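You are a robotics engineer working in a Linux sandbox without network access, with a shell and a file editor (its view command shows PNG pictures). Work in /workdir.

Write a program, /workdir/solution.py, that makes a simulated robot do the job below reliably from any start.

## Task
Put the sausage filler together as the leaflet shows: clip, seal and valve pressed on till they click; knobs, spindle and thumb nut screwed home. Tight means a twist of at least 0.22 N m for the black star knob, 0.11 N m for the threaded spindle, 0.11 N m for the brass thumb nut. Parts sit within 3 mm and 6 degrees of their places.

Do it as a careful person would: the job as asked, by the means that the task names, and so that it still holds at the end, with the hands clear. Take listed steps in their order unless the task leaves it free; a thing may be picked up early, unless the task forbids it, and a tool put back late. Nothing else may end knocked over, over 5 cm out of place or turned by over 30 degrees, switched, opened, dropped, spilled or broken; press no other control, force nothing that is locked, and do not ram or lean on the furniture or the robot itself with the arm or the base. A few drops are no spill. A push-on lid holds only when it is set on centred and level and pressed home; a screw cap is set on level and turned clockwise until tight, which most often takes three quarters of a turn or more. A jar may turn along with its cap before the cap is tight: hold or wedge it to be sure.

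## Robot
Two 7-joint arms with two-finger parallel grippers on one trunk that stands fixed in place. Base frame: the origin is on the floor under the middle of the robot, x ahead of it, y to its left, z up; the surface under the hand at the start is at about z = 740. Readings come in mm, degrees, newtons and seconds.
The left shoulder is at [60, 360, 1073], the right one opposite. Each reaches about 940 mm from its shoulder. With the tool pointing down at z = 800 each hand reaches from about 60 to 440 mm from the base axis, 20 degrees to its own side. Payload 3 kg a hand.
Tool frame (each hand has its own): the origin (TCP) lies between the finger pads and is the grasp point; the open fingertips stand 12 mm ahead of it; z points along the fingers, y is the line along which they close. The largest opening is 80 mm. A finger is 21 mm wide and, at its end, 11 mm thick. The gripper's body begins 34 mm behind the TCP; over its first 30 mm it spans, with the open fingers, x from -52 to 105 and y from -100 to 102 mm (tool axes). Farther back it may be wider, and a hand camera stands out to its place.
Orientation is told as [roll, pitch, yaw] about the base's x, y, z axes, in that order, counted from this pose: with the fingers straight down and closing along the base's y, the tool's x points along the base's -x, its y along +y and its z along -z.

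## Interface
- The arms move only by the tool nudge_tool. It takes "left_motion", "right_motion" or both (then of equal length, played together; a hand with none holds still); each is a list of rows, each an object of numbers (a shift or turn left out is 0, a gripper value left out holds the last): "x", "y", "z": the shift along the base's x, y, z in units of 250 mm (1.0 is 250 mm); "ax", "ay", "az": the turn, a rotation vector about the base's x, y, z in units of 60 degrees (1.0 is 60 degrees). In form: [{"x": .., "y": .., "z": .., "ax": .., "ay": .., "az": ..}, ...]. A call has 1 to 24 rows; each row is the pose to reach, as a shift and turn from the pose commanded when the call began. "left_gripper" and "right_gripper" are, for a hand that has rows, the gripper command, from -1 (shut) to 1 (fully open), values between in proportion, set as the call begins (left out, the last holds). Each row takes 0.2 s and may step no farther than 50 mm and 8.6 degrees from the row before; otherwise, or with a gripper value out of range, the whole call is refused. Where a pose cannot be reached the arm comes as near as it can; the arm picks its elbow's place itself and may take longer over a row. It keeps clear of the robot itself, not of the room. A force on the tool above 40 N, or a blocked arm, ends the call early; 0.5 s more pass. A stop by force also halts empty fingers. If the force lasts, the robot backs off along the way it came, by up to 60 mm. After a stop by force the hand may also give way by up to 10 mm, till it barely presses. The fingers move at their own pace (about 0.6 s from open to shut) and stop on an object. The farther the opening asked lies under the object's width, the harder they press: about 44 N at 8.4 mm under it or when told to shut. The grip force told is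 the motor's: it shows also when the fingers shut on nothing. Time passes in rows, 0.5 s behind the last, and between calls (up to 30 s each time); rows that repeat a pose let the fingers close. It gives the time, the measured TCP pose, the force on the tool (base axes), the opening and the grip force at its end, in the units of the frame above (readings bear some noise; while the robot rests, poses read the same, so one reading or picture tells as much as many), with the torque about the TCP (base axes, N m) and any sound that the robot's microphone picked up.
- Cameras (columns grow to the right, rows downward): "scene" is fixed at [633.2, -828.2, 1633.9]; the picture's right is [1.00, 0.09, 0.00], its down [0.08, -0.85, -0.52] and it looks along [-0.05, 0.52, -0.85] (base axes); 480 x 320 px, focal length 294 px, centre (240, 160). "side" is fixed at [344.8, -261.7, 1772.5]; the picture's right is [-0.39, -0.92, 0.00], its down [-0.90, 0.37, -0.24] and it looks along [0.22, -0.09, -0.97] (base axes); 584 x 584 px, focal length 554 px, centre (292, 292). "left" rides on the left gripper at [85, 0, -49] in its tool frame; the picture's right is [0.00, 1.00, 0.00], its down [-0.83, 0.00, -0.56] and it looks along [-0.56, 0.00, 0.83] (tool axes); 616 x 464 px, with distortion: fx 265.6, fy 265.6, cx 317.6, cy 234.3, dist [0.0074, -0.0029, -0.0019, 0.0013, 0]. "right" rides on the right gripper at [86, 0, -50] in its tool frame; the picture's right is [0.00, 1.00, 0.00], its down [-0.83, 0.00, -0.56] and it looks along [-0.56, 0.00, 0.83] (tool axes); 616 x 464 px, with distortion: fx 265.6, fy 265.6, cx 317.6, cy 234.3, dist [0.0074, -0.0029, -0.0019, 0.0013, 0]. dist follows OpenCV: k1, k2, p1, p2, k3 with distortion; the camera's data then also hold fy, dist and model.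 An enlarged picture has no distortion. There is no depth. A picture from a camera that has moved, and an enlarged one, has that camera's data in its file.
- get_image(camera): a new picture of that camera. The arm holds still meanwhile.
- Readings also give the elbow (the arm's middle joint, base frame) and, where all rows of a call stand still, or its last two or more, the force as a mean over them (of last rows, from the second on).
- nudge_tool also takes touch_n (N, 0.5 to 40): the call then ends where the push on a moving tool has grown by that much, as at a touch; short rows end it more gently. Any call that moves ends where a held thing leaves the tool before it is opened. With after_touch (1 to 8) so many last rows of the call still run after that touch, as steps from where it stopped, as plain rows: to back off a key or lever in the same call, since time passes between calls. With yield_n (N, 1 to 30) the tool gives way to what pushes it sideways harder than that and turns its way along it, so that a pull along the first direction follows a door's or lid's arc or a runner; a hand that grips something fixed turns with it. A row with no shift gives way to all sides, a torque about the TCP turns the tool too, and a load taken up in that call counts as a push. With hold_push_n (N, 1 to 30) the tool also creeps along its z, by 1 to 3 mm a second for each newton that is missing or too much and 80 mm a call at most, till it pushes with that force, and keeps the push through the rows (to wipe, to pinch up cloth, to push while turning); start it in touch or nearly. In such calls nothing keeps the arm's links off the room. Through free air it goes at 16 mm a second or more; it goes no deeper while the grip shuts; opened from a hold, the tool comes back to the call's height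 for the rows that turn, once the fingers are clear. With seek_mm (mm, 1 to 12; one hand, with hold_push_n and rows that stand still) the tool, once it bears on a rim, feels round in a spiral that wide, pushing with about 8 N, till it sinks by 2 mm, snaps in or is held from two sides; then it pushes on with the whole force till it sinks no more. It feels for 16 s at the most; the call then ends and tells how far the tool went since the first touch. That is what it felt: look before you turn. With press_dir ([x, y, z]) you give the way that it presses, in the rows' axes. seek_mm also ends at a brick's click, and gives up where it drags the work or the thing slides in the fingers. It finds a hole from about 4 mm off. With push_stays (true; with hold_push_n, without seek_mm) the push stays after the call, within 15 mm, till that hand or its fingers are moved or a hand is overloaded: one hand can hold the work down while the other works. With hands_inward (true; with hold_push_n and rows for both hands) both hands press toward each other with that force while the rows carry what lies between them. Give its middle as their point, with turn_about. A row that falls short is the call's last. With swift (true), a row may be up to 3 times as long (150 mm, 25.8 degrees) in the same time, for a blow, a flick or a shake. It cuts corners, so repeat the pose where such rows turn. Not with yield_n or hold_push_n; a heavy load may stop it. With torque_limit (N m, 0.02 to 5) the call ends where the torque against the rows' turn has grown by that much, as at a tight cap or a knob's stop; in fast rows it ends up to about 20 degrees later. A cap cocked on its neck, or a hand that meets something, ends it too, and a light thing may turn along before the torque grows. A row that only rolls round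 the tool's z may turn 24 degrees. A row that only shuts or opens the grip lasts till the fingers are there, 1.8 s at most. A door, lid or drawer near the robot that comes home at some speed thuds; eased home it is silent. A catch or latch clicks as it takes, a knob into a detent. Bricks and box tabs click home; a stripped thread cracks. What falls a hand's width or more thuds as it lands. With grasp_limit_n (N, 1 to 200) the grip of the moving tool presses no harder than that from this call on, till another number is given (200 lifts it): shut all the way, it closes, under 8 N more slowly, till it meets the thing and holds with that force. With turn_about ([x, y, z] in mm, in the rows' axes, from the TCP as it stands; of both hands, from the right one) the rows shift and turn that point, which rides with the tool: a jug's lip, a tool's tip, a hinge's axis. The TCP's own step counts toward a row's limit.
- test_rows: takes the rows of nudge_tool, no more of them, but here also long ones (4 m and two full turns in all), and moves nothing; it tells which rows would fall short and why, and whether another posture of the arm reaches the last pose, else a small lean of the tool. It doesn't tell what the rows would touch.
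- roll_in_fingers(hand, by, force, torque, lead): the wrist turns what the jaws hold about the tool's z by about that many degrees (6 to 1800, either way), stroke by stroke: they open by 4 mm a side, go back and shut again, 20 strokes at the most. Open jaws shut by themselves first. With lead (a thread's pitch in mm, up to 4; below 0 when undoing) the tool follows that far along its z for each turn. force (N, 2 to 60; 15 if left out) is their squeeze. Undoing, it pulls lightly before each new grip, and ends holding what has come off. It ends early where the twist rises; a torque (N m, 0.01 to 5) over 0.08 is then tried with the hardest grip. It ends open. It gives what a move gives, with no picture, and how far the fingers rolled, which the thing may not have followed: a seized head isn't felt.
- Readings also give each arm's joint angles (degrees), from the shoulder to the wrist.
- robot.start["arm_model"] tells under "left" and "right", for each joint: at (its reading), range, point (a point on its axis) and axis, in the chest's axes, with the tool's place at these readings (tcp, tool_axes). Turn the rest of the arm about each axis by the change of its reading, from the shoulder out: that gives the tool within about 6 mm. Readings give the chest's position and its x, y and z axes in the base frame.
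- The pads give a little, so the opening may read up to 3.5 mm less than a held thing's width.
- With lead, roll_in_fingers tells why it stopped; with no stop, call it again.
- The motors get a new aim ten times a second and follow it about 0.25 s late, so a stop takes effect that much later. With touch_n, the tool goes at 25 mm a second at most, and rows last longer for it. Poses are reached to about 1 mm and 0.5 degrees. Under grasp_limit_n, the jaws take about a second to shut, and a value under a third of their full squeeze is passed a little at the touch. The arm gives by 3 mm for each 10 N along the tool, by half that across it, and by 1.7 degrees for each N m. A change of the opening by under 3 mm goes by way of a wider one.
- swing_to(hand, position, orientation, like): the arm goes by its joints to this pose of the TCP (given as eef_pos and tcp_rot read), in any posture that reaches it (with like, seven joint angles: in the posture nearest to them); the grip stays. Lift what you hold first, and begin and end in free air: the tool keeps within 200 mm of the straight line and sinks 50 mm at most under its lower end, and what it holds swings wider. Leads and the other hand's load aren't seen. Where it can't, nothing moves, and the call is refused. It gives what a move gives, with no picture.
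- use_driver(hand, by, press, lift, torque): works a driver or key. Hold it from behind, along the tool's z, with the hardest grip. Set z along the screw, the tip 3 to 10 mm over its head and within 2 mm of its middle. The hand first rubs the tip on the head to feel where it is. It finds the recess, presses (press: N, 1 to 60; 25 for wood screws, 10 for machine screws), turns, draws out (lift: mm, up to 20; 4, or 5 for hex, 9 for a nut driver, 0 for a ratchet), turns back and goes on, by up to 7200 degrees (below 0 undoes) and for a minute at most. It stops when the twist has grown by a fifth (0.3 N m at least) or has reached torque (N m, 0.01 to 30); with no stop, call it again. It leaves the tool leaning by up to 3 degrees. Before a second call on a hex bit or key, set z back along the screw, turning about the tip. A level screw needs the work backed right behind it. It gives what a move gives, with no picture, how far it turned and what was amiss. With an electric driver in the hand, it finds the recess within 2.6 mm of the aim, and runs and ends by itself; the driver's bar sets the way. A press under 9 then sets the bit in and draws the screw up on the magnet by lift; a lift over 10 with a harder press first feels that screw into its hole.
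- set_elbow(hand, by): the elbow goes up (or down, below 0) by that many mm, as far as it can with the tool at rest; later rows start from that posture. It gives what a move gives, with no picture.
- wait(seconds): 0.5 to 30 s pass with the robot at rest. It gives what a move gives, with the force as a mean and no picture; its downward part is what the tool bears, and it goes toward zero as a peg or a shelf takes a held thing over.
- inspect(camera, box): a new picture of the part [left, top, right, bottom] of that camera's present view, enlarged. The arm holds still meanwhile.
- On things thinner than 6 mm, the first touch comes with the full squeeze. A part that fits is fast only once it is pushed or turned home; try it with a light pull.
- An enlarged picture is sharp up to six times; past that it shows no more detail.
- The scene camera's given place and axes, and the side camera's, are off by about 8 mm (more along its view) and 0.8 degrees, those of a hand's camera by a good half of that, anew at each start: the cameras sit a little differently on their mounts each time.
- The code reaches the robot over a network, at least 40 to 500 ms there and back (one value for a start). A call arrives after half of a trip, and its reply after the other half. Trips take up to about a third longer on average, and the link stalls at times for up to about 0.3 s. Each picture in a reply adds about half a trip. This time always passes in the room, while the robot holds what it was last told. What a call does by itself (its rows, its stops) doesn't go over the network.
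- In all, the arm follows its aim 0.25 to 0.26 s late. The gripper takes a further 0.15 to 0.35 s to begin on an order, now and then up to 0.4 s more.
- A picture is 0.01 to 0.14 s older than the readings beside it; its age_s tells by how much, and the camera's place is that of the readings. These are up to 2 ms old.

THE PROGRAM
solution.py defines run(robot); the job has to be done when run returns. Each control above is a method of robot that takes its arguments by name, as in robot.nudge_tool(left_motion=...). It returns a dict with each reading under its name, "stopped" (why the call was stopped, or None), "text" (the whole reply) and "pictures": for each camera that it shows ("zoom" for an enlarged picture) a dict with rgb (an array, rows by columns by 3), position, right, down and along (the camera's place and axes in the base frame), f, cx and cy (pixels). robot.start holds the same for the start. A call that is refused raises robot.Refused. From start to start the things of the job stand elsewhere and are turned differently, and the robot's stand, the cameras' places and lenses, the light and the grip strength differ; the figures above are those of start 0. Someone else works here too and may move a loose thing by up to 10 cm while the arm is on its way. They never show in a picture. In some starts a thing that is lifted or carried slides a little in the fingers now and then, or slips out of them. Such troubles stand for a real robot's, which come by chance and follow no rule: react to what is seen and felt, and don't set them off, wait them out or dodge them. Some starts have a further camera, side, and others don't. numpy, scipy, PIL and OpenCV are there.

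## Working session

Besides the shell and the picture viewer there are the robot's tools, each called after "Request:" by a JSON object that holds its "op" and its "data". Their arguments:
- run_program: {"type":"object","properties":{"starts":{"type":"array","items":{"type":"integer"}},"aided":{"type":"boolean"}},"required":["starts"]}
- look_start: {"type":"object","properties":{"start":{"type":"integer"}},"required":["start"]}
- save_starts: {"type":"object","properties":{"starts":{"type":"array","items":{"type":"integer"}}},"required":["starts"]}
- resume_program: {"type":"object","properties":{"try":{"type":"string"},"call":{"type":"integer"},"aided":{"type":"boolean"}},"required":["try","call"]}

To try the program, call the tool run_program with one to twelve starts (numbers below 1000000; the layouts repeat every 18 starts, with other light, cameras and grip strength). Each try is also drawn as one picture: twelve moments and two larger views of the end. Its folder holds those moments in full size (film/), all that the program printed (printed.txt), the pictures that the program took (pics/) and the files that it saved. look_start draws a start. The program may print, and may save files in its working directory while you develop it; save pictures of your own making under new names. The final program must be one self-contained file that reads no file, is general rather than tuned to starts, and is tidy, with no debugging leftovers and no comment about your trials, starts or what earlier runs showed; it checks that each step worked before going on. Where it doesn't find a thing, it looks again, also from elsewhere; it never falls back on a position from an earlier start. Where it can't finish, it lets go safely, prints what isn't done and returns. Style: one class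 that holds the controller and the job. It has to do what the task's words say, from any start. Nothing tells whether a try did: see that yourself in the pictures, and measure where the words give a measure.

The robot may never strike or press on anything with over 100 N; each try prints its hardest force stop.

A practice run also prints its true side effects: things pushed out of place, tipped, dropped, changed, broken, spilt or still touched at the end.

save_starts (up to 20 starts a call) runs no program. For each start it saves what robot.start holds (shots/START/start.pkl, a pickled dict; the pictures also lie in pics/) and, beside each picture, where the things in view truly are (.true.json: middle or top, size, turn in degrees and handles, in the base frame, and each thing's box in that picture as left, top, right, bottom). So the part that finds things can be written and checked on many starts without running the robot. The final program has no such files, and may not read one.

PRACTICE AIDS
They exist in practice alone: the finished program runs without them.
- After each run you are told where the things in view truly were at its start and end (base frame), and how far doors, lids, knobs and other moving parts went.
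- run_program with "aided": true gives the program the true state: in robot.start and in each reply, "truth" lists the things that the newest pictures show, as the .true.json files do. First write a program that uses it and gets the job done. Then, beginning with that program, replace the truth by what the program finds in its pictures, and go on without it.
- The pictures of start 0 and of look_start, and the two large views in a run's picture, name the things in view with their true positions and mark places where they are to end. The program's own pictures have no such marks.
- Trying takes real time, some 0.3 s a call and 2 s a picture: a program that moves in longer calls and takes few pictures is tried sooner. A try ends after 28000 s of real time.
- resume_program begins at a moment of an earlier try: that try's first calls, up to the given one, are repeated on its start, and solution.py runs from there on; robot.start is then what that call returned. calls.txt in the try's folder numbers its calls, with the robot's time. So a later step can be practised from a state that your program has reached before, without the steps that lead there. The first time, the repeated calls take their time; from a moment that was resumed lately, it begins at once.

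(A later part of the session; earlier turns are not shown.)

View /workdir/m.png

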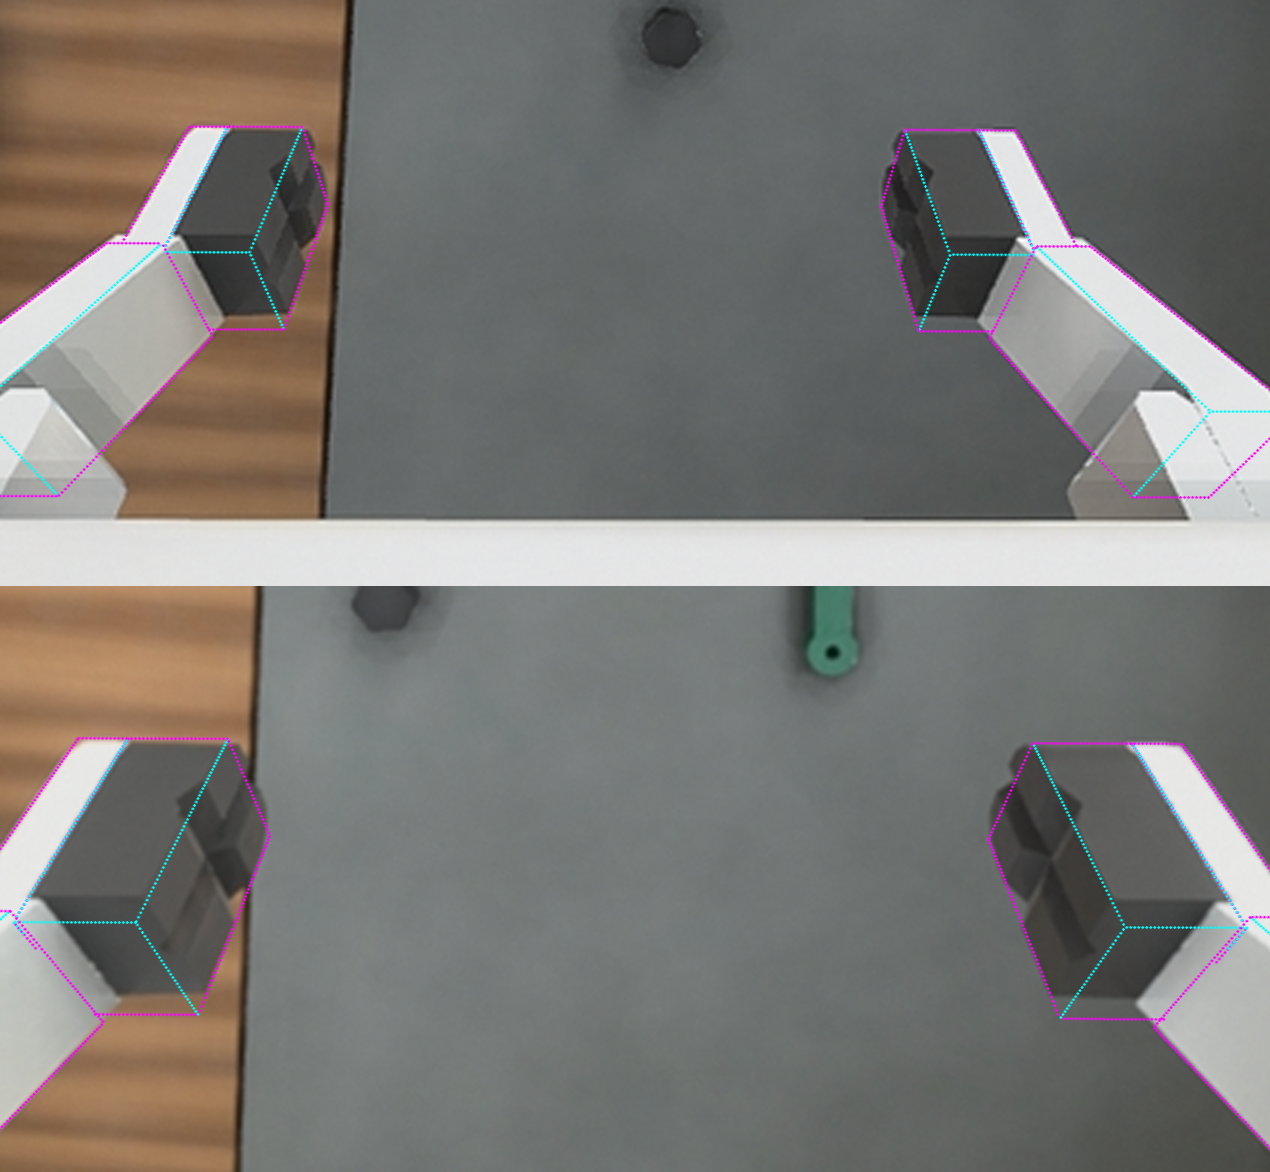

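```bash
cd /workdir && wc -l src/*.py dev.py && cat build.sh && cat src/a_geometry.py src/b_shapes.py
```

```text
  150 src/a_geometry.py
   38 src/b_shapes.py
   84 src/c_parts.py
  193 src/d_vision.py
  172 src/e_finding.py
  137 src/f_planning.py
  375 src/g_job.py
  166 src/h_plans.py
  353 src/i_handling.py
   90 dev.py
 1758 total
cd /workdir && cat src/[a-z]_*.py > job.py
"""Puts the sausage filler together in the order of its leaflet.

Every part is found by fitting its known shape to pictures of the hand cameras.  Lengths are in mm and
angles in degrees; a pose is a 4 x 4 matrix in the robot's base frame unless said otherwise.
"""
import heapq
import itertools
from types import SimpleNamespace as Record

import cv2
import numpy as np
from numpy.linalg import inv, norm
from scipy.spatial.transform import Rotation

cv2.setNumThreads(1)


# ---------------------------------------------------------------------------------------------- poses

def pose(place=(0, 0, 0), turn=(0, 0, 0)):
    T = np.eye(4)
    T[:3, :3] = Rotation.from_rotvec(turn, degrees=True).as_matrix()
    T[:3, 3] = place
    return T


def shift(x=0.0, y=0.0, z=0.0):
    T = np.eye(4)
    T[:3, 3] = x, y, z
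    return T


def spin(angle):
    return pose(turn=(0, 0, angle))


def pitch(angle):
    return pose(turn=(0, angle, 0))


def apply(T, points):
    return np.asarray(points, float) @ T[:3, :3].T + T[:3, 3]


def turn_of(T):
    return Rotation.from_matrix(T[:3, :3]).as_rotvec(degrees=True)


def wrap(angle):
    return (angle + 180) % 360 - 180


def yaw_of(T):
    """The share of a pose's rotation that goes about z."""
    return np.degrees(np.arctan2(T[1, 0] - T[0, 1], T[0, 0] + T[1, 1]))


def tilt_of(T):
    return np.degrees(np.arccos(np.clip(T[2, 2], -1, 1)))


def bearing(vector):
    return np.degrees(np.arctan2(vector[1], vector[0]))


def gap(A, B):
    return norm(A[:3, 3] - B[:3, 3])


def lattice(*axes):
    return np.stack(np.meshgrid(*axes, indexing="ij"), -1).reshape(-1, len(axes)).astype(float)


def span(low, high, step):
    return np.linspace(low, high, int(np.ceil((high - low) / step)) + 1)


UP = np.array([0.0, 0.0, 1.0])
DOWN = pitch(180)  # the tool with its fingers straight down


# --------------------------------------------------------------------------------------------- shapes

def loft(rings, closed=False):
    """A skin over rings of points, each counter-clockwise, listed from the bottom up the outside."""
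    rings = np.asarray(rings, float)
    count, n, _ = rings.shape
    vertices, faces = rings.reshape(-1, 3), []
    j = np.arange(n)
    k = (j + 1) % n
    for i in range(count if closed else count - 1):
        a, b = i * n, (i + 1) % count * n
        faces += [np.c_[a + j, a + k, b + k], np.c_[a + j, b + k, b + j]]
    if not closed:
        vertices = np.vstack([vertices, rings[0].mean(0), rings[-1].mean(0)])
        top, hub = (count - 1) * n, np.full(n, count * n)
        faces += [np.c_[k, j, hub], np.c_[top + j, top + k, hub + 1]]
    return vertices, np.vstack(faces)


def lathe(profile, at=np.eye(4), closed=False, lobes=0.0):
    """A turned piece from its (radius, height) profile; lobes is the relative depth of six dents."""
    n = 36 if lobes or max(r for r, _ in profile) > 20 else 20
    a = np.arange(n) * 2 * np.pi / n
    scale = (1 + 3.3 / n ** 2) * (1 - lobes * (1 + np.cos(6 * a)) / 2)
    rings = [np.c_[r * scale * np.cos(a), r * scale * np.sin(a), np.full(n, z)] for r, z in profile]
    vertices, faces = loft(rings, closed)
    return apply(at, vertices), faces


def rod(radius, low, high, at=np.eye(4), bevel=0.0):
    top = [(radius, high - bevel), (radius - bevel, high)] if bevel else [(radius, high)]
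    return lathe([(radius, low)] + top, at)


def tube(outer, inner, low, high, at=np.eye(4)):
    return lathe([(outer, low), (outer, high), (inner, high), (inner, low)], at, closed=True)


def oblong(xs, ys, z):
    (x0, x1), (y0, y1) = sorted(xs), sorted(ys)
    return [(x0, y0, z), (x1, y0, z), (x1, y1, z), (x0, y1, z)]


def square(half, z):
    return oblong((-half, half), (-half, half), z)


def box(xs, ys, zs):
    return loft([oblong(xs, ys, z) for z in zs])


def solid(*pieces):
    """A rigid shape made of closed pieces, with its faces, its edges and a cloud of points on them."""
    starts = np.cumsum([0] + [len(v) for v, _ in pieces])
    vertices = np.vstack([v for v, _ in pieces])
    faces = np.vstack([f + start for (_, f), start in zip(pieces, starts)])
    corners = vertices[faces]
    normals = np.cross(corners[:, 1] - corners[:, 0], corners[:, 2] - corners[:, 0])
    normals /= norm(normals, axis=1, keepdims=True).clip(1e-12)
    halves = np.sort(np.concatenate([faces[:, [0, 1]], faces[:, [1, 2]], faces[:, [2, 0]]]), axis=1)
    order = np.lexsort(halves.T)
    edges, sides = halves[order[::2]], (order % len(faces)).reshape(-1, 2)
    cloud = np.vstack([np.linspace(a, b, int(norm(b - a) / 6) + 2) for a, b in vertices[edges]])
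    cloud = cloud[np.unique(np.round(cloud / 6), axis=0, return_index=True)[1]]
    bend = (normals[sides[:, 0]] * normals[sides[:, 1]]).sum(1)
    real = bend < 0.99999
    return Record(pieces=[v for v, _ in pieces], vertices=vertices, faces=faces, normals=normals, cloud=cloud,
                  levels=(normals * corners[:, 0]).sum(1), edges=edges[real], sides=sides[real],
                  sharp=bend[real] < 0.5)


OUTLET = pose((0, 0, 21.5), (90, 0, 0))  # the barrel's outlet, with z pointing out of it
FLANGE = 66.0                            # from the barrel's axis to the face of its flange
POST = 75.0                              # from the base's middle to each post
HOLE = 22.5                              # from the piston's axis to the valve's hole
SIDES = (1, -1)
CRANK_ARM = (loft([square(12, 0), square(12, 13.5), square(5.4, 13.5), square(5.4, 0)], closed=True),
             box((12, 76), (-8, 8), (0, 6)))
CRANK_HANDLE = lathe([(6.5, 6), (9.7, 18), (9.7, 43.5), (8.2, 45)], shift(66))

SHAPES = dict(
    base=solid(box((-100, 100), (-51, 62), (6, 20)),
               *[rod(7, 20, 134, shift(s * POST)) for s in SIDES],
               *[rod(4, 134, 158, shift(s * POST), 0.8) for s in SIDES],
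               *[box((s * 14.6, s * 20.7), (-49.6, -43.2), (20, 48)) for s in SIDES]),
    barrel=solid(lathe([(40.5, 0), (40.5, 100), (37.7, 100), (37.7, 70)]), rod(13.2, 37, 61.8, OUTLET),
                 lathe([(16.8, 61.8), (16.8, FLANGE), (10.8, FLANGE), (10.8, 61.9)], OUTLET)),
    nozzle=solid(lathe([(8.7, -23), (10.2, -21), (10.2, 0)]), rod(16.8, 0, 5), lathe([(11.4, 5), (7.9, 80)])),
    clip=solid(box((-18.9, 18.9), (-9, 9), (32, 48)),
               *[box((s * 14, s * 18.9), (t * 5.8, t * 9), (0, 32)) for s in SIDES for t in SIDES]),
    piston=solid(rod(36.7, 0, 6), rod(30.7, 6, 15, bevel=1.2), rod(11, 15, 40, bevel=0.5),
                 rod(3.1, 14.9, 15.1, shift(HOLE))),
    seal=solid(tube(36.7, 31.2, 0, 9)),
    valve=solid(rod(3, 0, 8), rod(6, 8, 30, bevel=0.6)),
    bridge=solid(tube(16.7, 6.5, 0, 14), *[tube(13.3, 4.6, 0, 14, shift(s * POST)) for s in SIDES],
                 *[box((s * 12, s * 67), (-10.3, 10.3), (0, 13.98)) for s in SIDES]),
    knob=solid(rod(8.5, 0, 12), lathe([(16.1, 12), (17.6, 13.5), (17.6, 24.5), (16.1, 26)], lobes=0.107)),
    spindle=solid(rod(6, 0, 79), rod(11.8, 79, 95.3), loft([square(5, 95.3), square(5, 103), square(3.5, 106)]),
                  rod(3, 106, 117.5, bevel=0.6)),
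    crank=solid(*CRANK_ARM, CRANK_HANDLE),
    nut=solid(rod(8.3, 0, 13), rod(12, 13, 22, bevel=1.2)),
    block=solid(box((-25, 25), (-48, 48), (0, 34))))
LOOK_ALIKE = solid((SHAPES["knob"].vertices * (0.935, 0.935, 1), SHAPES["knob"].faces))  # another kit's knob

FINGER = solid(box((-11.5, 11.5), (-0.3, 14), (-11, 13)),
               loft([oblong((-13, 13), (8, 38), -45), oblong((-13, 13), (-0.3, 17), -11)]))
PALM = solid(box((-33, 33), (-104, 104), (-90, -32)))
```

```bash
cd /workdir && cat src/c_parts.py src/d_vision.py
```

```text
# ---------------------------------------------------------------------------------------------- parts

def part(shape, colours, parent=None, seat=None, **more):
    """What the job knows of a part.

    colours: the shapes by whose colour it is found.  parent, seat: its place in the leaflet.
    repeat: the turn about its z that leaves it looking the same, 0 if any does.  entry, stop: how far from
    its seat it first meets the filler and how far from it a light push leaves it; play: how much farther
    that may seem.  mark: the point that tells its turn.  upright: it is seated with the tool straight down.
    """
    colours = [(colours, SHAPES[shape])] if isinstance(colours, str) else colours
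    usual = dict(repeat=360, rest=np.eye(4), stop=0, play=3.5, clicks=False, thread=None, mark=None, upright=False)
    return Record(shape=SHAPES[shape], colours=colours, parent=parent, seat=seat, **{**usual, **more})


def grips(frame, turns, width, opening, leans=(0, 12, -12, 24, -24, 35, -35), **more):
    """The tool's poses on a part, with the jaws' width on it, their opening before and their release after.

    handicap: how much worse it is than the usual grip.  seats: it is firm enough to seat the part.
    """
    usual = dict(width=width, opening=opening, release=width + 11, handicap=0, seats=True)
    return [Record(pose=spin(a) @ frame @ spin(b) @ pitch(lean) @ DOWN, **{**usual, **more})
            for lean in leans for a in turns for b in (0, 180)]


def thread(lead, limit, torque):
    """A thread's pitch, the twist in N m that ends running it down, and the twist that tightens it."""
    return Record(lead=lead, limit=limit, torque=torque)


HALF_ROUND, ALL_ROUND = range(0, 180, 15), range(0, 360, 15)
MAKESHIFT = dict(handicap=3, seats=False)
KNOB = dict(repeat=60, entry=10, stop=7, play=1.8, upright=True, thread=thread(1.25, 0.15, 0.38),
            grips=grips(shift(z=22), (30, 90, 150), 33.7, 54, release=48)
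            + grips(shift(z=22), (0, 60, 120), 33, 54, (0, 15, -15, 30, -30), **MAKESHIFT))
PARTS = {
    "base": part("base", "green", grips=grips(shift(z=129), (0, 45, 90, 135), 13.4, 34, (0, -12, -22))),
    "block": part("block", "wood"),
    "barrel": part(
        "barrel", [("meat", solid(rod(36, 70, 100)))], "base", shift(z=20), entry=22, mark=(0, -60, 30),
        grips=grips(shift(0, 39.1, 91), ALL_ROUND, 3.6, 24)),
    "nozzle": part(
        "nozzle", "white", "barrel", OUTLET @ shift(z=FLANGE), repeat=0, entry=23, play=2.5,
        rest=shift(z=16.7) @ pitch(96.8),
        grips=grips(shift(z=35) @ pitch(-90) @ shift(z=3.5), (0,), 19.3, 42, (0, -7, 12, -20, 25, -32))
        + grips(shift(z=55) @ pitch(-90) @ shift(z=5.5), (0,), 17.5, 40, (-7, 12, -25), **MAKESHIFT)
        + grips(shift(z=-12) @ pitch(-90), (0,), 20, 42, (-7, 12, -25), **MAKESHIFT)),
    "clip": part(
        "clip", "red", "barrel", shift(0, -FLANGE, 8), repeat=180, entry=31, play=1.6, clicks=True,
        grips=grips(shift(z=42), (90,), 37.4, 56, (0, 18, -18, 25, -25, 33, -33))
        + grips(shift(z=42), (0,), 17.5, 38, **MAKESHIFT)),
    "piston": part(
        "piston", "white", "barrel", shift(z=70) @ spin(-60), entry=30, mark=(HOLE, 0, 15),
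        grips=grips(shift(z=34), HALF_ROUND, 20.6, 40)),
    "seal": part(
        "seal", "orange", "piston", shift(z=6), repeat=0, entry=24, stop=20, play=7, clicks=True, upright=True,
        grips=grips(shift(z=16), HALF_ROUND, 72.6, 80, (0,), release=80)
        + grips(shift(0, 34, 14), range(0, 360, 30), 5.2, 26, (0, 15, -15, 28, -28), **MAKESHIFT)),
    "valve": part(
        "valve", "blue", "piston", shift(HOLE, 0, 7), repeat=0, entry=8, play=1.6, clicks=True,
        grips=grips(shift(z=35.5), HALF_ROUND, 10.5, 28, (0, 10, -10, 18, -18, 26, -26), release=17)),
    "bridge": part(
        "bridge", "green", "base", shift(z=134), repeat=180, entry=24,
        grips=grips(shift(z=14), (0,), 32.5, 54) + grips(shift(z=14), (18, -18), 32.5, 54, handicap=1)
        + grips(shift(32, 0, 14), (0, 180), 20, 42, handicap=2)
        + grips(shift(48, 0, 14), (0, 180), 20, 42, **MAKESHIFT)
        + [grip for a in (0, 25, -25) for grip in grips(shift(POST, 0, 14) @ spin(a), (0, 180), 26, 48,
                                                        handicap=6, seats=False)]),
    "knob 1": part("knob", "black", "base", shift(POST, 0, 148), **KNOB),
    "knob 2": part("knob", "black", "base", shift(-POST, 0, 148), **KNOB),
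    "spindle": part(
        "spindle", [], "base", shift(z=130), repeat=90, entry=18, stop=12, play=2.5, thread=thread(3, 0.08, 0.18),
        grips=grips(shift(z=91), HALF_ROUND, 22.7, 42, release=38)),
    "crank": part(
        "crank", [("white", solid(*CRANK_ARM)), ("black", solid(CRANK_HANDLE))], "spindle", shift(z=95.3), entry=23,
        grips=grips(shift(z=14), (0,), 23.4, 46)
        + [grip for a in range(0, 180, 30) for grip in grips(shift(66, 0, 38) @ spin(a), (0,), 18.6, 40, **MAKESHIFT)]),
    "nut": part(
        "nut", "brass", "spindle", shift(z=108.7), repeat=0, entry=9, stop=6, play=1.8, upright=True,
        thread=thread(1, 0.08, 0.18), grips=grips(shift(z=21), HALF_ROUND, 24.1, 42, release=38))}
STEPS = [name for name, spec in PARTS.items() if spec.parent]
IN_BLOCK = dict(valve=shift(0, -30, 26), spindle=shift(0, 22, 4))


# --------------------------------------------------------------------------------------------- vision
# A body is a pair of a shape and its pose.  A view is a picture with its camera and the gripper's bodies.

def camera_pose(picture):
    T = shift(*picture["position"])
    T[:3, :3] = Rotation.from_matrix(np.c_[picture["right"], picture["down"], picture["along"]]).as_matrix()
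    return T


def make_view(picture, tool, width, correction):
    rgb = np.asarray(picture["rgb"], np.uint8)
    gripper = [(FINGER, tool @ spin(a) @ shift(y=width / 2)) for a in (0, 180)] + [(PALM, tool)]
    return Record(rgb=rgb, f=picture["f"], centre=np.array([picture["cx"], picture["cy"]], float),
                  size=np.array(rgb.shape[1::-1]), pose=camera_pose(picture) @ correction, gripper=gripper,
                  gain=115 / max(40, float(np.percentile(rgb[::4, ::4], 60))), cache={})


def to_pixels(view, seen):
    return seen[..., :2] / seen[..., 2:].clip(1e-3) * view.f + view.centre


def project(view, points):
    return to_pixels(view, apply(inv(view.pose), points))


def pixels_per_mm(view, point):
    return view.f / max(apply(inv(view.pose), point)[2], 20)


def smoothed(view, blur):
    if blur not in view.cache:
        view.cache[blur] = cv2.GaussianBlur(view.rgb.astype(np.float32) * view.gain, (0, 0), blur)
    return view.cache[blur]


def sample(image, pixels, border=cv2.BORDER_REPLICATE):
    pixels = (pixels - 0.5).astype(np.float32)
    return cv2.remap(image, pixels[..., 0], pixels[..., 1], cv2.INTER_LINEAR, borderMode=border)


def front_faces(view, shape, T):
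    """A body's vertices as the camera sees them, and which of its faces look toward it."""
    M = inv(view.pose) @ T
    return apply(M, shape.vertices), shape.normals @ (-M[:3, 3] @ M[:3, :3]) > shape.levels


def silhouette(view, bodies, grow=0):
    mask = np.zeros(view.rgb.shape[:2], np.uint8)
    for shape, T in bodies:
        seen, front = front_faces(view, shape, T)
        faces = shape.faces[front & (seen[shape.faces, 2].min(1) > 2)]
        for corners in (to_pixels(view, seen[faces]).clip(-9000, 9000) - 0.5).round().astype(np.int32):
            cv2.fillConvexPoly(mask, corners, 1)
    return cv2.dilate(mask, disc(grow)) > 0


def disc(radius):
    return cv2.getStructuringElement(cv2.MORPH_ELLIPSE, (2 * int(radius) + 1,) * 2)


def hidden(view, points, bodies):
    """Which points, given in the camera's frame, lie behind one of the bodies."""
    pixels, covered = to_pixels(view, points), np.zeros(len(points), bool)
    if not len(points):
        return covered
    for shape, T in bodies:
        seen, front = front_faces(view, shape, T)
        faces = shape.faces[front & (seen[shape.faces, 2].min(1) > 2)]
        corners = to_pixels(view, seen)[faces]
        low, high = corners.min(1), corners.max(1)
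        near = (high > pixels.min(0)).all(1) & (low < pixels.max(0)).all(1)
        faces, corners, low, high = faces[near], corners[near], low[near], high[near]
        u, v = pixels[:, :1], pixels[:, 1:]
        i, k = np.nonzero((u > low[:, 0]) & (u < high[:, 0]) & (v > low[:, 1]) & (v < high[:, 1]))
        spokes = corners[k] - pixels[i, None]
        a, b = spokes[:, [1, 2, 0]], spokes[:, [2, 0, 1]]
        shares = a[..., 0] * b[..., 1] - a[..., 1] * b[..., 0]
        shares /= shares.sum(1, keepdims=True) + 1e-9
        nearer = (shares / seen[faces[k], 2]).sum(1) * (points[i, 2] - 0.5) > 1
        covered[i[(shares.min(1) > 0) & nearer]] = True
    return covered


def outline(view, bodies, others=(), step=5.0):
    """Points on the bodies' visible edges, their normals in the picture, and which are on a contour."""
    ends, contours = [], []
    for shape, T in bodies:
        seen, front = front_faces(view, shape, T)
        left, right = front[shape.sides].T
        drawn = ((left != right) | (shape.sharp & left)) & (seen[shape.edges, 2].min(1) > 10)
        ends.append(seen[shape.edges[drawn]])
        contours.append((left != right)[drawn])
    ends, contours = np.concatenate(ends), np.concatenate(contours)
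    along = np.diff(to_pixels(view, ends), axis=1)[:, 0]
    lengths = norm(along, axis=1).clip(1e-6)
    run = np.cumsum(lengths.clip(max=1500))
    marks = np.arange(step / 2, run[-1] if len(run) else 0, step)
    k = np.searchsorted(run, marks)
    share = ((run[k] - marks) / lengths[k].clip(max=1500))[:, None]
    points = ends[k, 0] * share + ends[k, 1] * (1 - share)
    pixels = to_pixels(view, points)
    shown = (pixels > 4).all(1) & (pixels < view.size - 4).all(1)
    shown[shown] = ~hidden(view, points[shown], [*bodies, *others, *view.gripper])
    k = k[shown]
    return apply(view.pose, points[shown]), along[k, ::-1] * (1, -1) / lengths[k, None], contours[k]


def nearest_edges(view, pixels, normals, reach):
    """How far along each normal the likeliest edge of the picture lies, and how strong it is."""
    steps = np.arange(-reach - 2, reach + 2.1)
    image = smoothed(view, 1.5 if reach > 8 else 1.0 if view.f > 400 else 0.6)
    profile = sample(image, pixels[:, None] + normals[:, None] * steps[:, None])
    slope = norm(profile[:, 2:] - profile[:, :-2], axis=2) / 2
    before, here, after = slope[:, :-2], slope[:, 1:-1], slope[:, 2:]
    peak = (here >= before) & (here > after)
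    at = np.arange(len(pixels)), (np.sqrt(here) * peak * np.exp(-0.7 * (steps[2:-2] / reach) ** 2)).argmax(1)
    fine = 0.5 * (before[at] - after[at]) / np.minimum(before[at] - 2 * here[at] + after[at], -1e-6)
    return steps[2:-2][at[1]] + fine * peak[at], here[at] * peak[at]


def fit(views, bodies, frame, slack, reaches, others=(), camera_slack=(1e-4,) * 6):
    """Moves the bodies as one until their edges lie on those of the pictures.

    slack tells how far they are likely to be off, along and about the axes of frame.  Each of the reaches
    is one round that looks for edges within that many mm.  Gives the motion, the camera's correction, the
    share of the contour that was found and how many of its points were in sight.
    """
    stiffness = 1 / np.r_[np.maximum(slack, 1e-4), camera_slack, [0.35] * 3 * len(views)] ** 2
    x = np.zeros(len(stiffness))
    for reach in reaches:
        motion = frame @ pose(x[:3], x[3:6]) @ inv(frame)
        moved = [(shape, motion @ T) for shape, T in bodies]
        pivot = (motion @ frame)[:3, 3]
        system, pull, found = np.diag(stiffness), -stiffness * x, []
        for i, given in enumerate(views):
            own = np.arange(12 + 3 * i, 15 + 3 * i)
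            view = Record(**{**vars(given), "pose": given.pose @ pose(x[6:9] + x[own], x[9:12])})
            points, normals, contour = outline(view, moved, others, 5.0 if view.f > 400 else 3.0)
            if len(points) < 5:
                continue
            seen = apply(inv(view.pose), points)
            scale = view.f / np.median(seen[:, 2])
            window = int(np.clip(reach * scale, 2, 40))
            offsets, strength = nearest_edges(view, to_pixels(view, seen), normals, window)
            a = np.c_[normals, -(normals * seen[:, :2]).sum(1) / seen[:, 2]] * view.f / seen[:, 2:]
            b = a @ view.pose[:3, :3].T
            rates = np.c_[b @ frame[:3, :3], np.radians(np.cross(points - pivot, b)) @ frame[:3, :3],
                          -a, -np.radians(np.cross(seen, a)), -a]
            weights = np.minimum(strength / 8, 1) ** 2 / (1 + (offsets / max(window / 3, 0.8)) ** 2) ** 2
            weights *= np.where(contour, 1, 0.4) / max(1.5, 0.6 * scale) ** 2
            used = np.r_[:12, own]
            system[np.ix_(used, used)] += rates.T @ (rates * weights[:, None])
            pull[used] += rates.T @ (weights * offsets)
            found += list(((abs(offsets) < max(1.2, 0.7 * scale)) & (strength > 2.5))[contour])
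        x += np.linalg.solve(system, pull)
    return Record(motion=frame @ pose(x[:3], x[3:6]) @ inv(frame), camera=pose(x[6:9], x[9:12]),
                  quality=np.sum(found) / max(len(found), 12), count=len(found))


def edge_maps(view, tolerance):
    """For eight directions, how clearly the picture has an edge across it within tolerance pixels."""
    key = "edges", tolerance
    if key not in view.cache:
        image = smoothed(view, 1.2 if view.f > 400 else 0.7)
        across, down = (cv2.Sobel(image, cv2.CV_32F, *order, scale=1 / 8) for order in ((1, 0), (0, 1)))
        xx, xy, yy = ((p * q).sum(2) for p, q in ((across, across), (across, down), (down, down)))
        slopes = [np.sqrt(abs(xx * c * c + 2 * xy * c * s + yy * s * s))
                  for c, s in zip(np.cos(np.arange(8) * np.pi / 8), np.sin(np.arange(8) * np.pi / 8))]
        clear = [(slopes[k] - 1.5 * slopes[k - 4]).clip(0) for k in range(8)]
        view.cache[key] = np.stack([cv2.dilate((255 * c / (c + 6)).astype(np.uint8), disc(tolerance)) for c in clear])
    return view.cache[key]


def search(views, shape, poses, shifts, tolerance, others=()):
    """The pose, out of all poses with all shifts, whose edges the pictures bear out best, and its score."""
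    best, best_score = poses[0], -np.inf
    for T in poses:
        scores = np.zeros(len(shifts))
        middle = apply(T, shape.cloud.mean(0))
        for view in views:
            scale = pixels_per_mm(view, middle)
            step = max(2.5, 3 * scale)
            points, normals, contour = outline(view, [(shape, T)], others, step)
            way = np.round(np.arctan2(normals[:, 1], normals[:, 0]) * 8 / np.pi).astype(int) % 8
            pixels = project(view, points) + (project(view, middle + shifts) - project(view, middle))[:, None]
            u, v = np.moveaxis(pixels.clip(0, view.size - 1).astype(int), -1, 0)
            clear = edge_maps(view, int(np.clip(round(tolerance * scale), 1, 9)))[way, v, u]
            scores += (clear / 255 - 0.33) @ np.where(contour, 1, 0.5) * step / scale
        if scores.max() > best_score:
            best, best_score = shift(*shifts[scores.argmax()]) @ T, scores.max()
    return best, best_score
```

```bash
cd /workdir && cat src/e_finding.py src/f_planning.py
```

```text
# ------------------------------------------------------------------------------- finding on the table
# A colour is a range of log(red / green), log(blue / green) and log(brightness), each less the table's.

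COLOURS = dict(table=((-0.06, -0.06, -0.2), (0.06, 0.06, 0.2)), grey=((-0.07, -0.07, -0.5), (0.07, 0.07, 0.2)),
               white=((-0.1, -0.12, 0.2), (0.12, 0.1, 9)), black=((-0.1, -0.1, -9), (0.12, 0.12, -0.2)),
               green=((-2, -0.4, -9), (-0.15, 0.05, 9)), red=((0.55, -0.28, -9), (3, 0.2, 9)),
               orange=((0.26, -1, -9), (1.2, -0.17, 9)), brass=((-0.05, -3, -9), (0.42, -0.5, 9)),
               wood=((0.1, -0.46, -9), (0.32, -0.17, 9)), meat=((0.16, -0.16, -9), (0.55, 0.1, 9)),
               blue=((-2, 0.25, -9), (0, 3, 9)))
CELL = 2.5
XS, YS = np.arange(150, 1150, CELL), np.arange(-1000, 520, CELL)


def table_tones(view):
    """The picture in the terms of COLOURS; the table is what has the commonest hue."""
    if "tones" not in view.cache:
        r, g, b = cv2.split(np.log(cv2.GaussianBlur(view.rgb.astype(np.float32), (0, 0), 0.7) + 8))
        tones = np.dstack([r - g, b - g, (r + g + b) / 3])
        view.cache["clear"] = ~silhouette(view, view.gripper, 4)
        small, clear = tones[2::4, 2::4], view.cache["clear"][2::4, 2::4]
        counts, reds, blues = np.histogram2d(*small[clear][:, :2].T, bins=np.arange(-0.3, 0.3, 0.01))
        i, j = np.unravel_index(cv2.GaussianBlur(counts, (0, 0), 1.5).argmax(), counts.shape)
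        plain = clear & (norm(small[..., :2] - (reds[i] + 0.005, blues[j] + 0.005), axis=2) < 0.045)
        level = np.ones_like(small) * np.median(small[plain], axis=0)
        for band in (0.25, 0.2, 0.15, 0.15):
            weight = (clear & (abs(small - level) < (0.04, 0.04, band)).all(2))[..., None].astype(np.float32)
            sums = cv2.GaussianBlur(np.dstack([small * weight, weight]), (0, 0), 7)
            level = (sums[..., :3] + 0.02 * level) / (sums[..., 3:] + 0.02)
        view.cache["tones"] = tones - cv2.resize(level, tuple(view.size))
    return view.cache["tones"]


def colour_map(views, colour, height):
    """For each cell of a level plane, the share of the views that see this colour there, and their number."""
    hits, seen = np.zeros((2, len(XS), len(YS)), np.float32)
    for view in views:
        shown = cv2.inRange(table_tones(view), *COLOURS[colour]) > 0
        layers = np.dstack([shown & view.cache["clear"], view.cache["clear"]]).astype(np.float32)
        M = inv(view.pose) @ shift(XS[0], YS[0], height)
        lens = np.c_[np.eye(3)[:, :2] * view.f, [*(view.centre - 0.5), 1]]
        flat = cv2.warpPerspective(layers, lens @ (M[:3, [1, 0, 3]] * (CELL, CELL, 1)), (len(YS), len(XS)),
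                                   flags=cv2.INTER_LINEAR | cv2.WARP_INVERSE_MAP)
        hits += flat[..., 0]
        seen += flat[..., 1]
    return hits / seen.clip(1), seen


def footprint(shape, T, size, origin):
    """The cells that a body covers, on a grid of that size whose first cell lies at origin."""
    mask = np.zeros(size, np.uint8)
    cells = (apply(T, shape.vertices)[:, :2] - origin) / CELL
    for corners in cells[shape.faces][..., ::-1].round().astype(np.int32):
        cv2.fillConvexPoly(mask, corners, 1)
    return mask


def ground_of(bodies):
    """The map's cells that the bodies cover."""
    size = len(XS), len(YS)
    return np.max([np.zeros(size, np.uint8)] + [footprint(*body, size, (XS[0], YS[0])) for body in bodies], axis=0)


def sightings(views, patches, table, allowed, count):
    """The likeliest placings of coloured bodies on the table, as seen from above, with their scores."""
    clouds = [apply(T, shape.cloud) for _, shape, T in patches]
    maps = [colour_map(views, colour, table + min(0.85 * z.max(), np.percentile(z, 30) + 25))[0]
            for (colour, _, _), z in zip(patches, (cloud[:, 2] for cloud in clouds))]
    around = 0.5 * colour_map(views, "grey", table)[0] - 0.7 * maps[0]
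    half = int(norm(np.vstack(clouds)[:, :2], axis=1).max() / CELL) + 8
    best, yaws = np.full(around.shape, -9, np.float32), np.zeros(around.shape)
    for yaw in range(0, 360, 10) if np.ptp(np.ptp(clouds[0][:, :2], axis=0)) > 5 else [0]:
        masks = [footprint(shape, spin(yaw) @ T, (2 * half + 1,) * 2, -half * CELL) for _, shape, T in patches]
        ring = cv2.dilate(np.max(masks, 0), disc(6)) - cv2.dilate(np.max(masks, 0), disc(1))
        score = np.mean([cv2.filter2D(own, -1, mask / mask.sum()) for own, mask in zip(maps, masks)], 0)
        score += cv2.filter2D(around, -1, ring / ring.sum())
        yaws[score > best] = yaw
        best = np.maximum(best, score)
    best[~allowed] = -9
    found = []
    for _ in range(count):
        i, j = np.unravel_index(best.argmax(), best.shape)
        found.append((float(best[i, j]), shift(XS[i], YS[j], table) @ spin(yaws[i, j])))
        cv2.circle(best, (int(j), int(i)), max(12, half - 8), -9, -1)
    return found


def table_top(views, table):
    """The cells of the table's top, whose front edge is straight."""
    share, _ = colour_map(views, "table", table)
    sure = cv2.morphologyEx((share > 0.7).astype(np.uint8), cv2.MORPH_OPEN, disc(3))
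    _, labels, stats, _ = cv2.connectedComponentsWithStats(sure)
    largest = (labels == 1 + stats[1:, cv2.CC_STAT_AREA].argmax()).astype(np.uint8)
    columns = np.nonzero(largest.any(0))[0]
    front = largest.argmax(0)[columns]
    slope = np.median((front[80:] - front[:-80]) / (columns[80:] - columns[:-80]))
    largest[np.arange(len(XS))[:, None] < slope * np.arange(len(YS)) + np.median(front - slope * columns)] = 0
    return cv2.fillConvexPoly(np.zeros_like(sure), cv2.convexHull(cv2.findNonZero(largest)), 1) > 0


def strangers(views, bodies, table, top):
    """Points on top of whatever else is on the table.  Wide things are taken to rise like the leaflet."""
    for view in views:
        table_tones(view)
    masked = [Record(**{**vars(view), "cache": {"tones": view.cache["tones"],
                                                "clear": view.cache["clear"] & ~silhouette(view, bodies, 8)}})
              for view in views]
    share, seen = colour_map(masked, "table", table)
    taken = cv2.morphologyEx((top & (seen > 0.9) & (share < 0.4)).astype(np.uint8), cv2.MORPH_OPEN, disc(1))
    wide = cv2.morphologyEx(cv2.morphologyEx(taken, cv2.MORPH_CLOSE, disc(4)), cv2.MORPH_OPEN, disc(8))
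    taken[cv2.dilate(ground_of(bodies), disc(14)) > 0] = 0
    depth = np.cumsum(wide, axis=0, dtype=int)
    depth -= np.maximum.accumulate(depth * (wide == 0), axis=0)
    i, j = np.nonzero((taken | wide)[::3, ::3])
    return np.c_[XS[3 * i], YS[3 * j], table + np.minimum(30 + 1.4 * CELL * depth[3 * i, 3 * j], 280)]


def cells_of(points):
    """The map's cells under the points, ready to index it."""
    cells = ((np.asarray(points)[..., :2] - (XS[0], YS[0])) / CELL).round().astype(int)
    return tuple(np.moveaxis(cells.clip(0, (len(XS) - 1, len(YS) - 1)), -1, 0))


def about(point, angle):
    """The turn about the upright through a point."""
    return shift(*point) @ spin(angle) @ shift(*-np.asarray(point))


def in_sight(views, point):
    """The views that show a point, nearest first."""
    def shows(view):
        seen = apply(inv(view.pose), [point])
        return (abs(to_pixels(view, seen) - view.size / 2) < view.size / 2 - 8).all() and seen[0, 2] > 20 \
            and not hidden(view, seen, view.gripper)[0]
    return sorted(filter(shows, views), key=lambda view: norm(view.pose[:3, 3] - point))


def locate(views, shape, guess, reach, swing, others=()):
    """Fits a shape that rests on something level, within reach mm and swing degrees of the guess."""
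    points = apply(guess, shape.cloud)
    views = in_sight(views, points.mean(0))[:4]
    if not views:
        return Record(pose=guess, quality=0.0)
    step = max(1.0, reach / 8)
    angles = span(-swing, swing, np.degrees(5 * max(step, 1.5) / np.ptp(points[:, :2], axis=0).max()))
    shifts = lattice(span(-reach, reach, step), span(-reach, reach, step), [0])
    T, _ = search(views, shape, [about(points.mean(0), a) @ guess for a in angles], shifts, step, others)
    found = fit(views, [(shape, T)], shift(*T[:3, 3]), (4, 4, 0, 0, 0, min(swing, 8)),
                (3 * step, 2 * step, 2, 1.5, 1, 1), others)
    return Record(pose=found.motion @ T, quality=found.quality)


def align_camera(views, shape, guess):
    """The camera's correction and the pose of a thing that stands on the table, from views all round it."""
    middle, rates, shifts, yaws = apply(guess, (0, 0, 20)), [np.eye(5) / 15], [np.zeros(5)], []
    for view in views:
        seen = locate([view], shape, guess, 30, 5).pose
        ray = middle - view.pose[:3, 3]
        rates.append(np.c_[np.eye(2), np.c_[-np.eye(2), ray[:2] / ray[2]] @ view.pose[:3, :3]] / 2)
        shifts.append((seen - guess)[:2, 3] / 2)
        yaws.append(yaw_of(seen @ inv(guess)))
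    rates, shifts, weights = np.vstack(rates), np.concatenate(shifts), 1
    for _ in range(6):
        x = np.linalg.lstsq((rates.T * weights).T, shifts * weights, rcond=None)[0]
        weights = 1 / np.sqrt(1 + (rates @ x - shifts) ** 2)
    T, camera = shift(*x[:2]) @ guess @ spin(np.median(yaws)), shift(*x[2:])
    for reaches in ((10, 8, 6, 5, 4), (4, 3, 2, 1.5, 1.5)):
        moved = [Record(**{**vars(view), "pose": view.pose @ camera}) for view in views]
        found = fit(moved, [(shape, T)], T, (8, 8, 0.3, 0, 0, 3), reaches, (), (4, 4, 8, 0.5, 0.5, 0.5))
        T, camera = found.motion @ T, camera @ found.camera
    return Record(pose=T, camera=camera, quality=found.quality)


# ------------------------------------------------------------------------------------ reach and room
# The hand is a set of rounded boxes in the tool's frame, mirrored in y and endless toward the wrist.
# Each is given as: x from, x to, y from, y to, z of its front, rounding.

HAND = np.array([(-32, 32, -102, 102, -33, 0), (0, 0, 52, 52, -80, 57), (-53, 0, -17, 17, -44, 0),
                 (72, 108, -17, 17, -48, 0), (25, 75, -17, 17, -67, 0)], float)
FINGERS = np.array([(-10.5, 10.5, 0, 12, 12, 0), (-11, 11, 0, 17, -5, 0), (-12, 12, 0, 29, -17, 0)], float)


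def tool_pose(place, yaw, lean=0):
    return shift(*place) @ spin(yaw) @ pitch(lean) @ DOWN


def raised(T, height):
    return shift(z=height) @ T


def lean_of(tool):
    return tilt_of(tool @ DOWN)


def wrist_of(arm, tool):
    """Where the tool's axis meets the arm, and where the forearm begins."""
    axis = tool[:3, 2]
    flange = tool[:3, 3] - 207 * axis
    out = flange - arm.shoulder
    out -= axis * (out @ axis)
    return flange, flange - 88 * out / norm(out)


def azimuth(arm, tool):
    return bearing(wrist_of(arm, tool)[0] - arm.shoulder)


def twist(arm, tool):
    """How far the last joint is wound from the middle of its range."""
    return wrap(yaw_of(tool @ DOWN) - azimuth(arm, tool) - 45 * arm.side)


def strain(arm, tool):
    """Nothing for a pose that the arm takes with ease, and infinite for one beyond it."""
    stretch = norm(wrist_of(arm, tool)[1] - arm.shoulder)
    spare = min((714 - stretch) / 25, (stretch - 205) / 40, (154 - abs(twist(arm, tool))) / 30)
    return np.inf if spare < 0 else 4 * max(0, 1 - spare)


def within_reach(arm, tool):
    """The pose, drawn toward the shoulder or pushed from it as far as the arm needs."""
    for _ in range(3):
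        out = wrist_of(arm, tool)[1] - arm.shoulder
        tool = shift(*out[:2] / norm(out[:2]) * (np.clip(norm(out), 235, 708) - norm(out))) @ tool
    return tool


def route(start, end, step, turn=None):
    """Poses along a straight line; turn is the change of heading, by default the shorter way round."""
    headings = [yaw_of(T @ DOWN) for T in (start, end)]
    leans = [turn_of(spin(-heading) @ T @ DOWN) for heading, T in zip(headings, (start, end))]
    turn = wrap(headings[1] - headings[0]) if turn is None else turn
    count = int(max(gap(start, end) / step, (abs(turn) + norm(leans[1] - leans[0])) / 8)) + 1
    return [shift(*start[:3, 3] + share * (end - start)[:3, 3]) @ spin(headings[0] + share * turn)
            @ pose(turn=leans[0] + share * (leans[1] - leans[0])) @ DOWN for share in np.arange(1, count + 1) / count]


def crossing(arm, start, end, step):
    """A route that keeps within reach and does not wind the last joint past its ends."""
    turn = twist(arm, end) - twist(arm, start) + wrap(azimuth(arm, end) - azimuth(arm, start))
    return [within_reach(arm, T) for T in route(start, end, step, turn)]


def hand_boxes(opening, load=None):
    """The boxes of the fingers, of a load given by its points in the tool's frame, and of the body."""
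    boxes = [FINGERS + np.array([0, 0, 1, 1, 0, 0]) * opening / 2]
    if load is not None:
        side = abs(load[:, 1]).max()
        boxes.append([(load[:, 0].min(), load[:, 0].max(), -side, side, load[:, 2].max(), 0)])
    return np.vstack([*boxes, HAND])


def distances(tool, boxes, points):
    """From each point to each box; below zero inside."""
    x, y, z = apply(inv(tool), points).T[..., None]
    x0, x1, y0, y1, front, rounding = boxes.T
    excess = np.array([np.maximum(x0 - x, x - x1), np.maximum(y0 - abs(y), abs(y) - y1), z - front])
    return np.sqrt((excess.clip(0) ** 2).sum(0)) + excess.max(0).clip(max=0) - rounding


def clearance(arm, tool, boxes, points):
    """The least distances of the points from the fingers or their load, and from the rest of the arm."""
    flange, wrist = wrist_of(arm, tool)
    forearm = (arm.shoulder - wrist) / norm(arm.shoulder - wrist) + 0.45 * UP
    links = np.array([flange + 40 * tool[:3, 2], wrist, wrist + 80 * forearm, wrist + 160 * forearm])
    high = points[points[:, 2] > links[:, 2].min() - 130]
    near = points[(abs(points - tool[:3, 3] + 40 * tool[:3, 2]) < (190, 190, 230)).all(1)]
    least = distances(tool, boxes, near).min(0, initial=60)
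    body = min(least[-len(HAND):].min(), norm(high[:, None] - links, axis=2).min(initial=130) - 70)
    return least[:-len(HAND)].min(), body


def headroom(tool, table):
    """How far the fingertips and the hand's body stay above the table."""
    x0, x1, _, y1, front, rounding = hand_boxes(40).T
    up = tool[2, :3]
    lowest = tool[2, 3] + np.minimum(x0 * up[0], x1 * up[0]) - y1 * abs(up[1]) + front * up[2] - rounding - table
    return lowest[0], lowest[-len(HAND):].min()


def burden(arm, tools, boxes, points, table, margins):
    """How awkward it is to take each of the poses in turn; infinite if the margins can't be kept."""
    cost = max(strain(arm, tool) for tool in tools)
    if np.isinf(cost) or (np.array(headroom(tools[0], table)) < (0.3, 8)).any():
        return np.inf
    spare = np.min([clearance(arm, tool, boxes, points) for tool in tools], axis=0) - margins
    return cost + (np.array([12, 24]) / (spare + 3)).sum() if spare.min() >= 0 else np.inf


def plate_distance(base, points):
    """How far the points are from the base's plate, seen from above."""
    flat = apply(inv(base), points)[:, :2]
    return norm((abs(flat - (0, 5.5)) - (100, 56.5)).clip(0), axis=1)


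def pivoting(base, side, angle, step):
    """The base's poses as the post on that side swings round the feet of the other end."""
    feet = base @ shift(-85 * side, 5.5)
    return [feet @ spin(a) @ inv(feet) @ base for a in np.sign(angle) * span(0, abs(angle), step)]


def in_sweep(path, points):
    """Whether the base's plate comes too close to the points as it goes along the path."""
    near = points[norm(points[:, :2] - path[0][:2, 3], axis=1) < 300]
    if not len(near):
        return False
    least = [plate_distance(base, near).min() for base in path]
    return min(least[1:]) < min(14, least[0] - 2)
```

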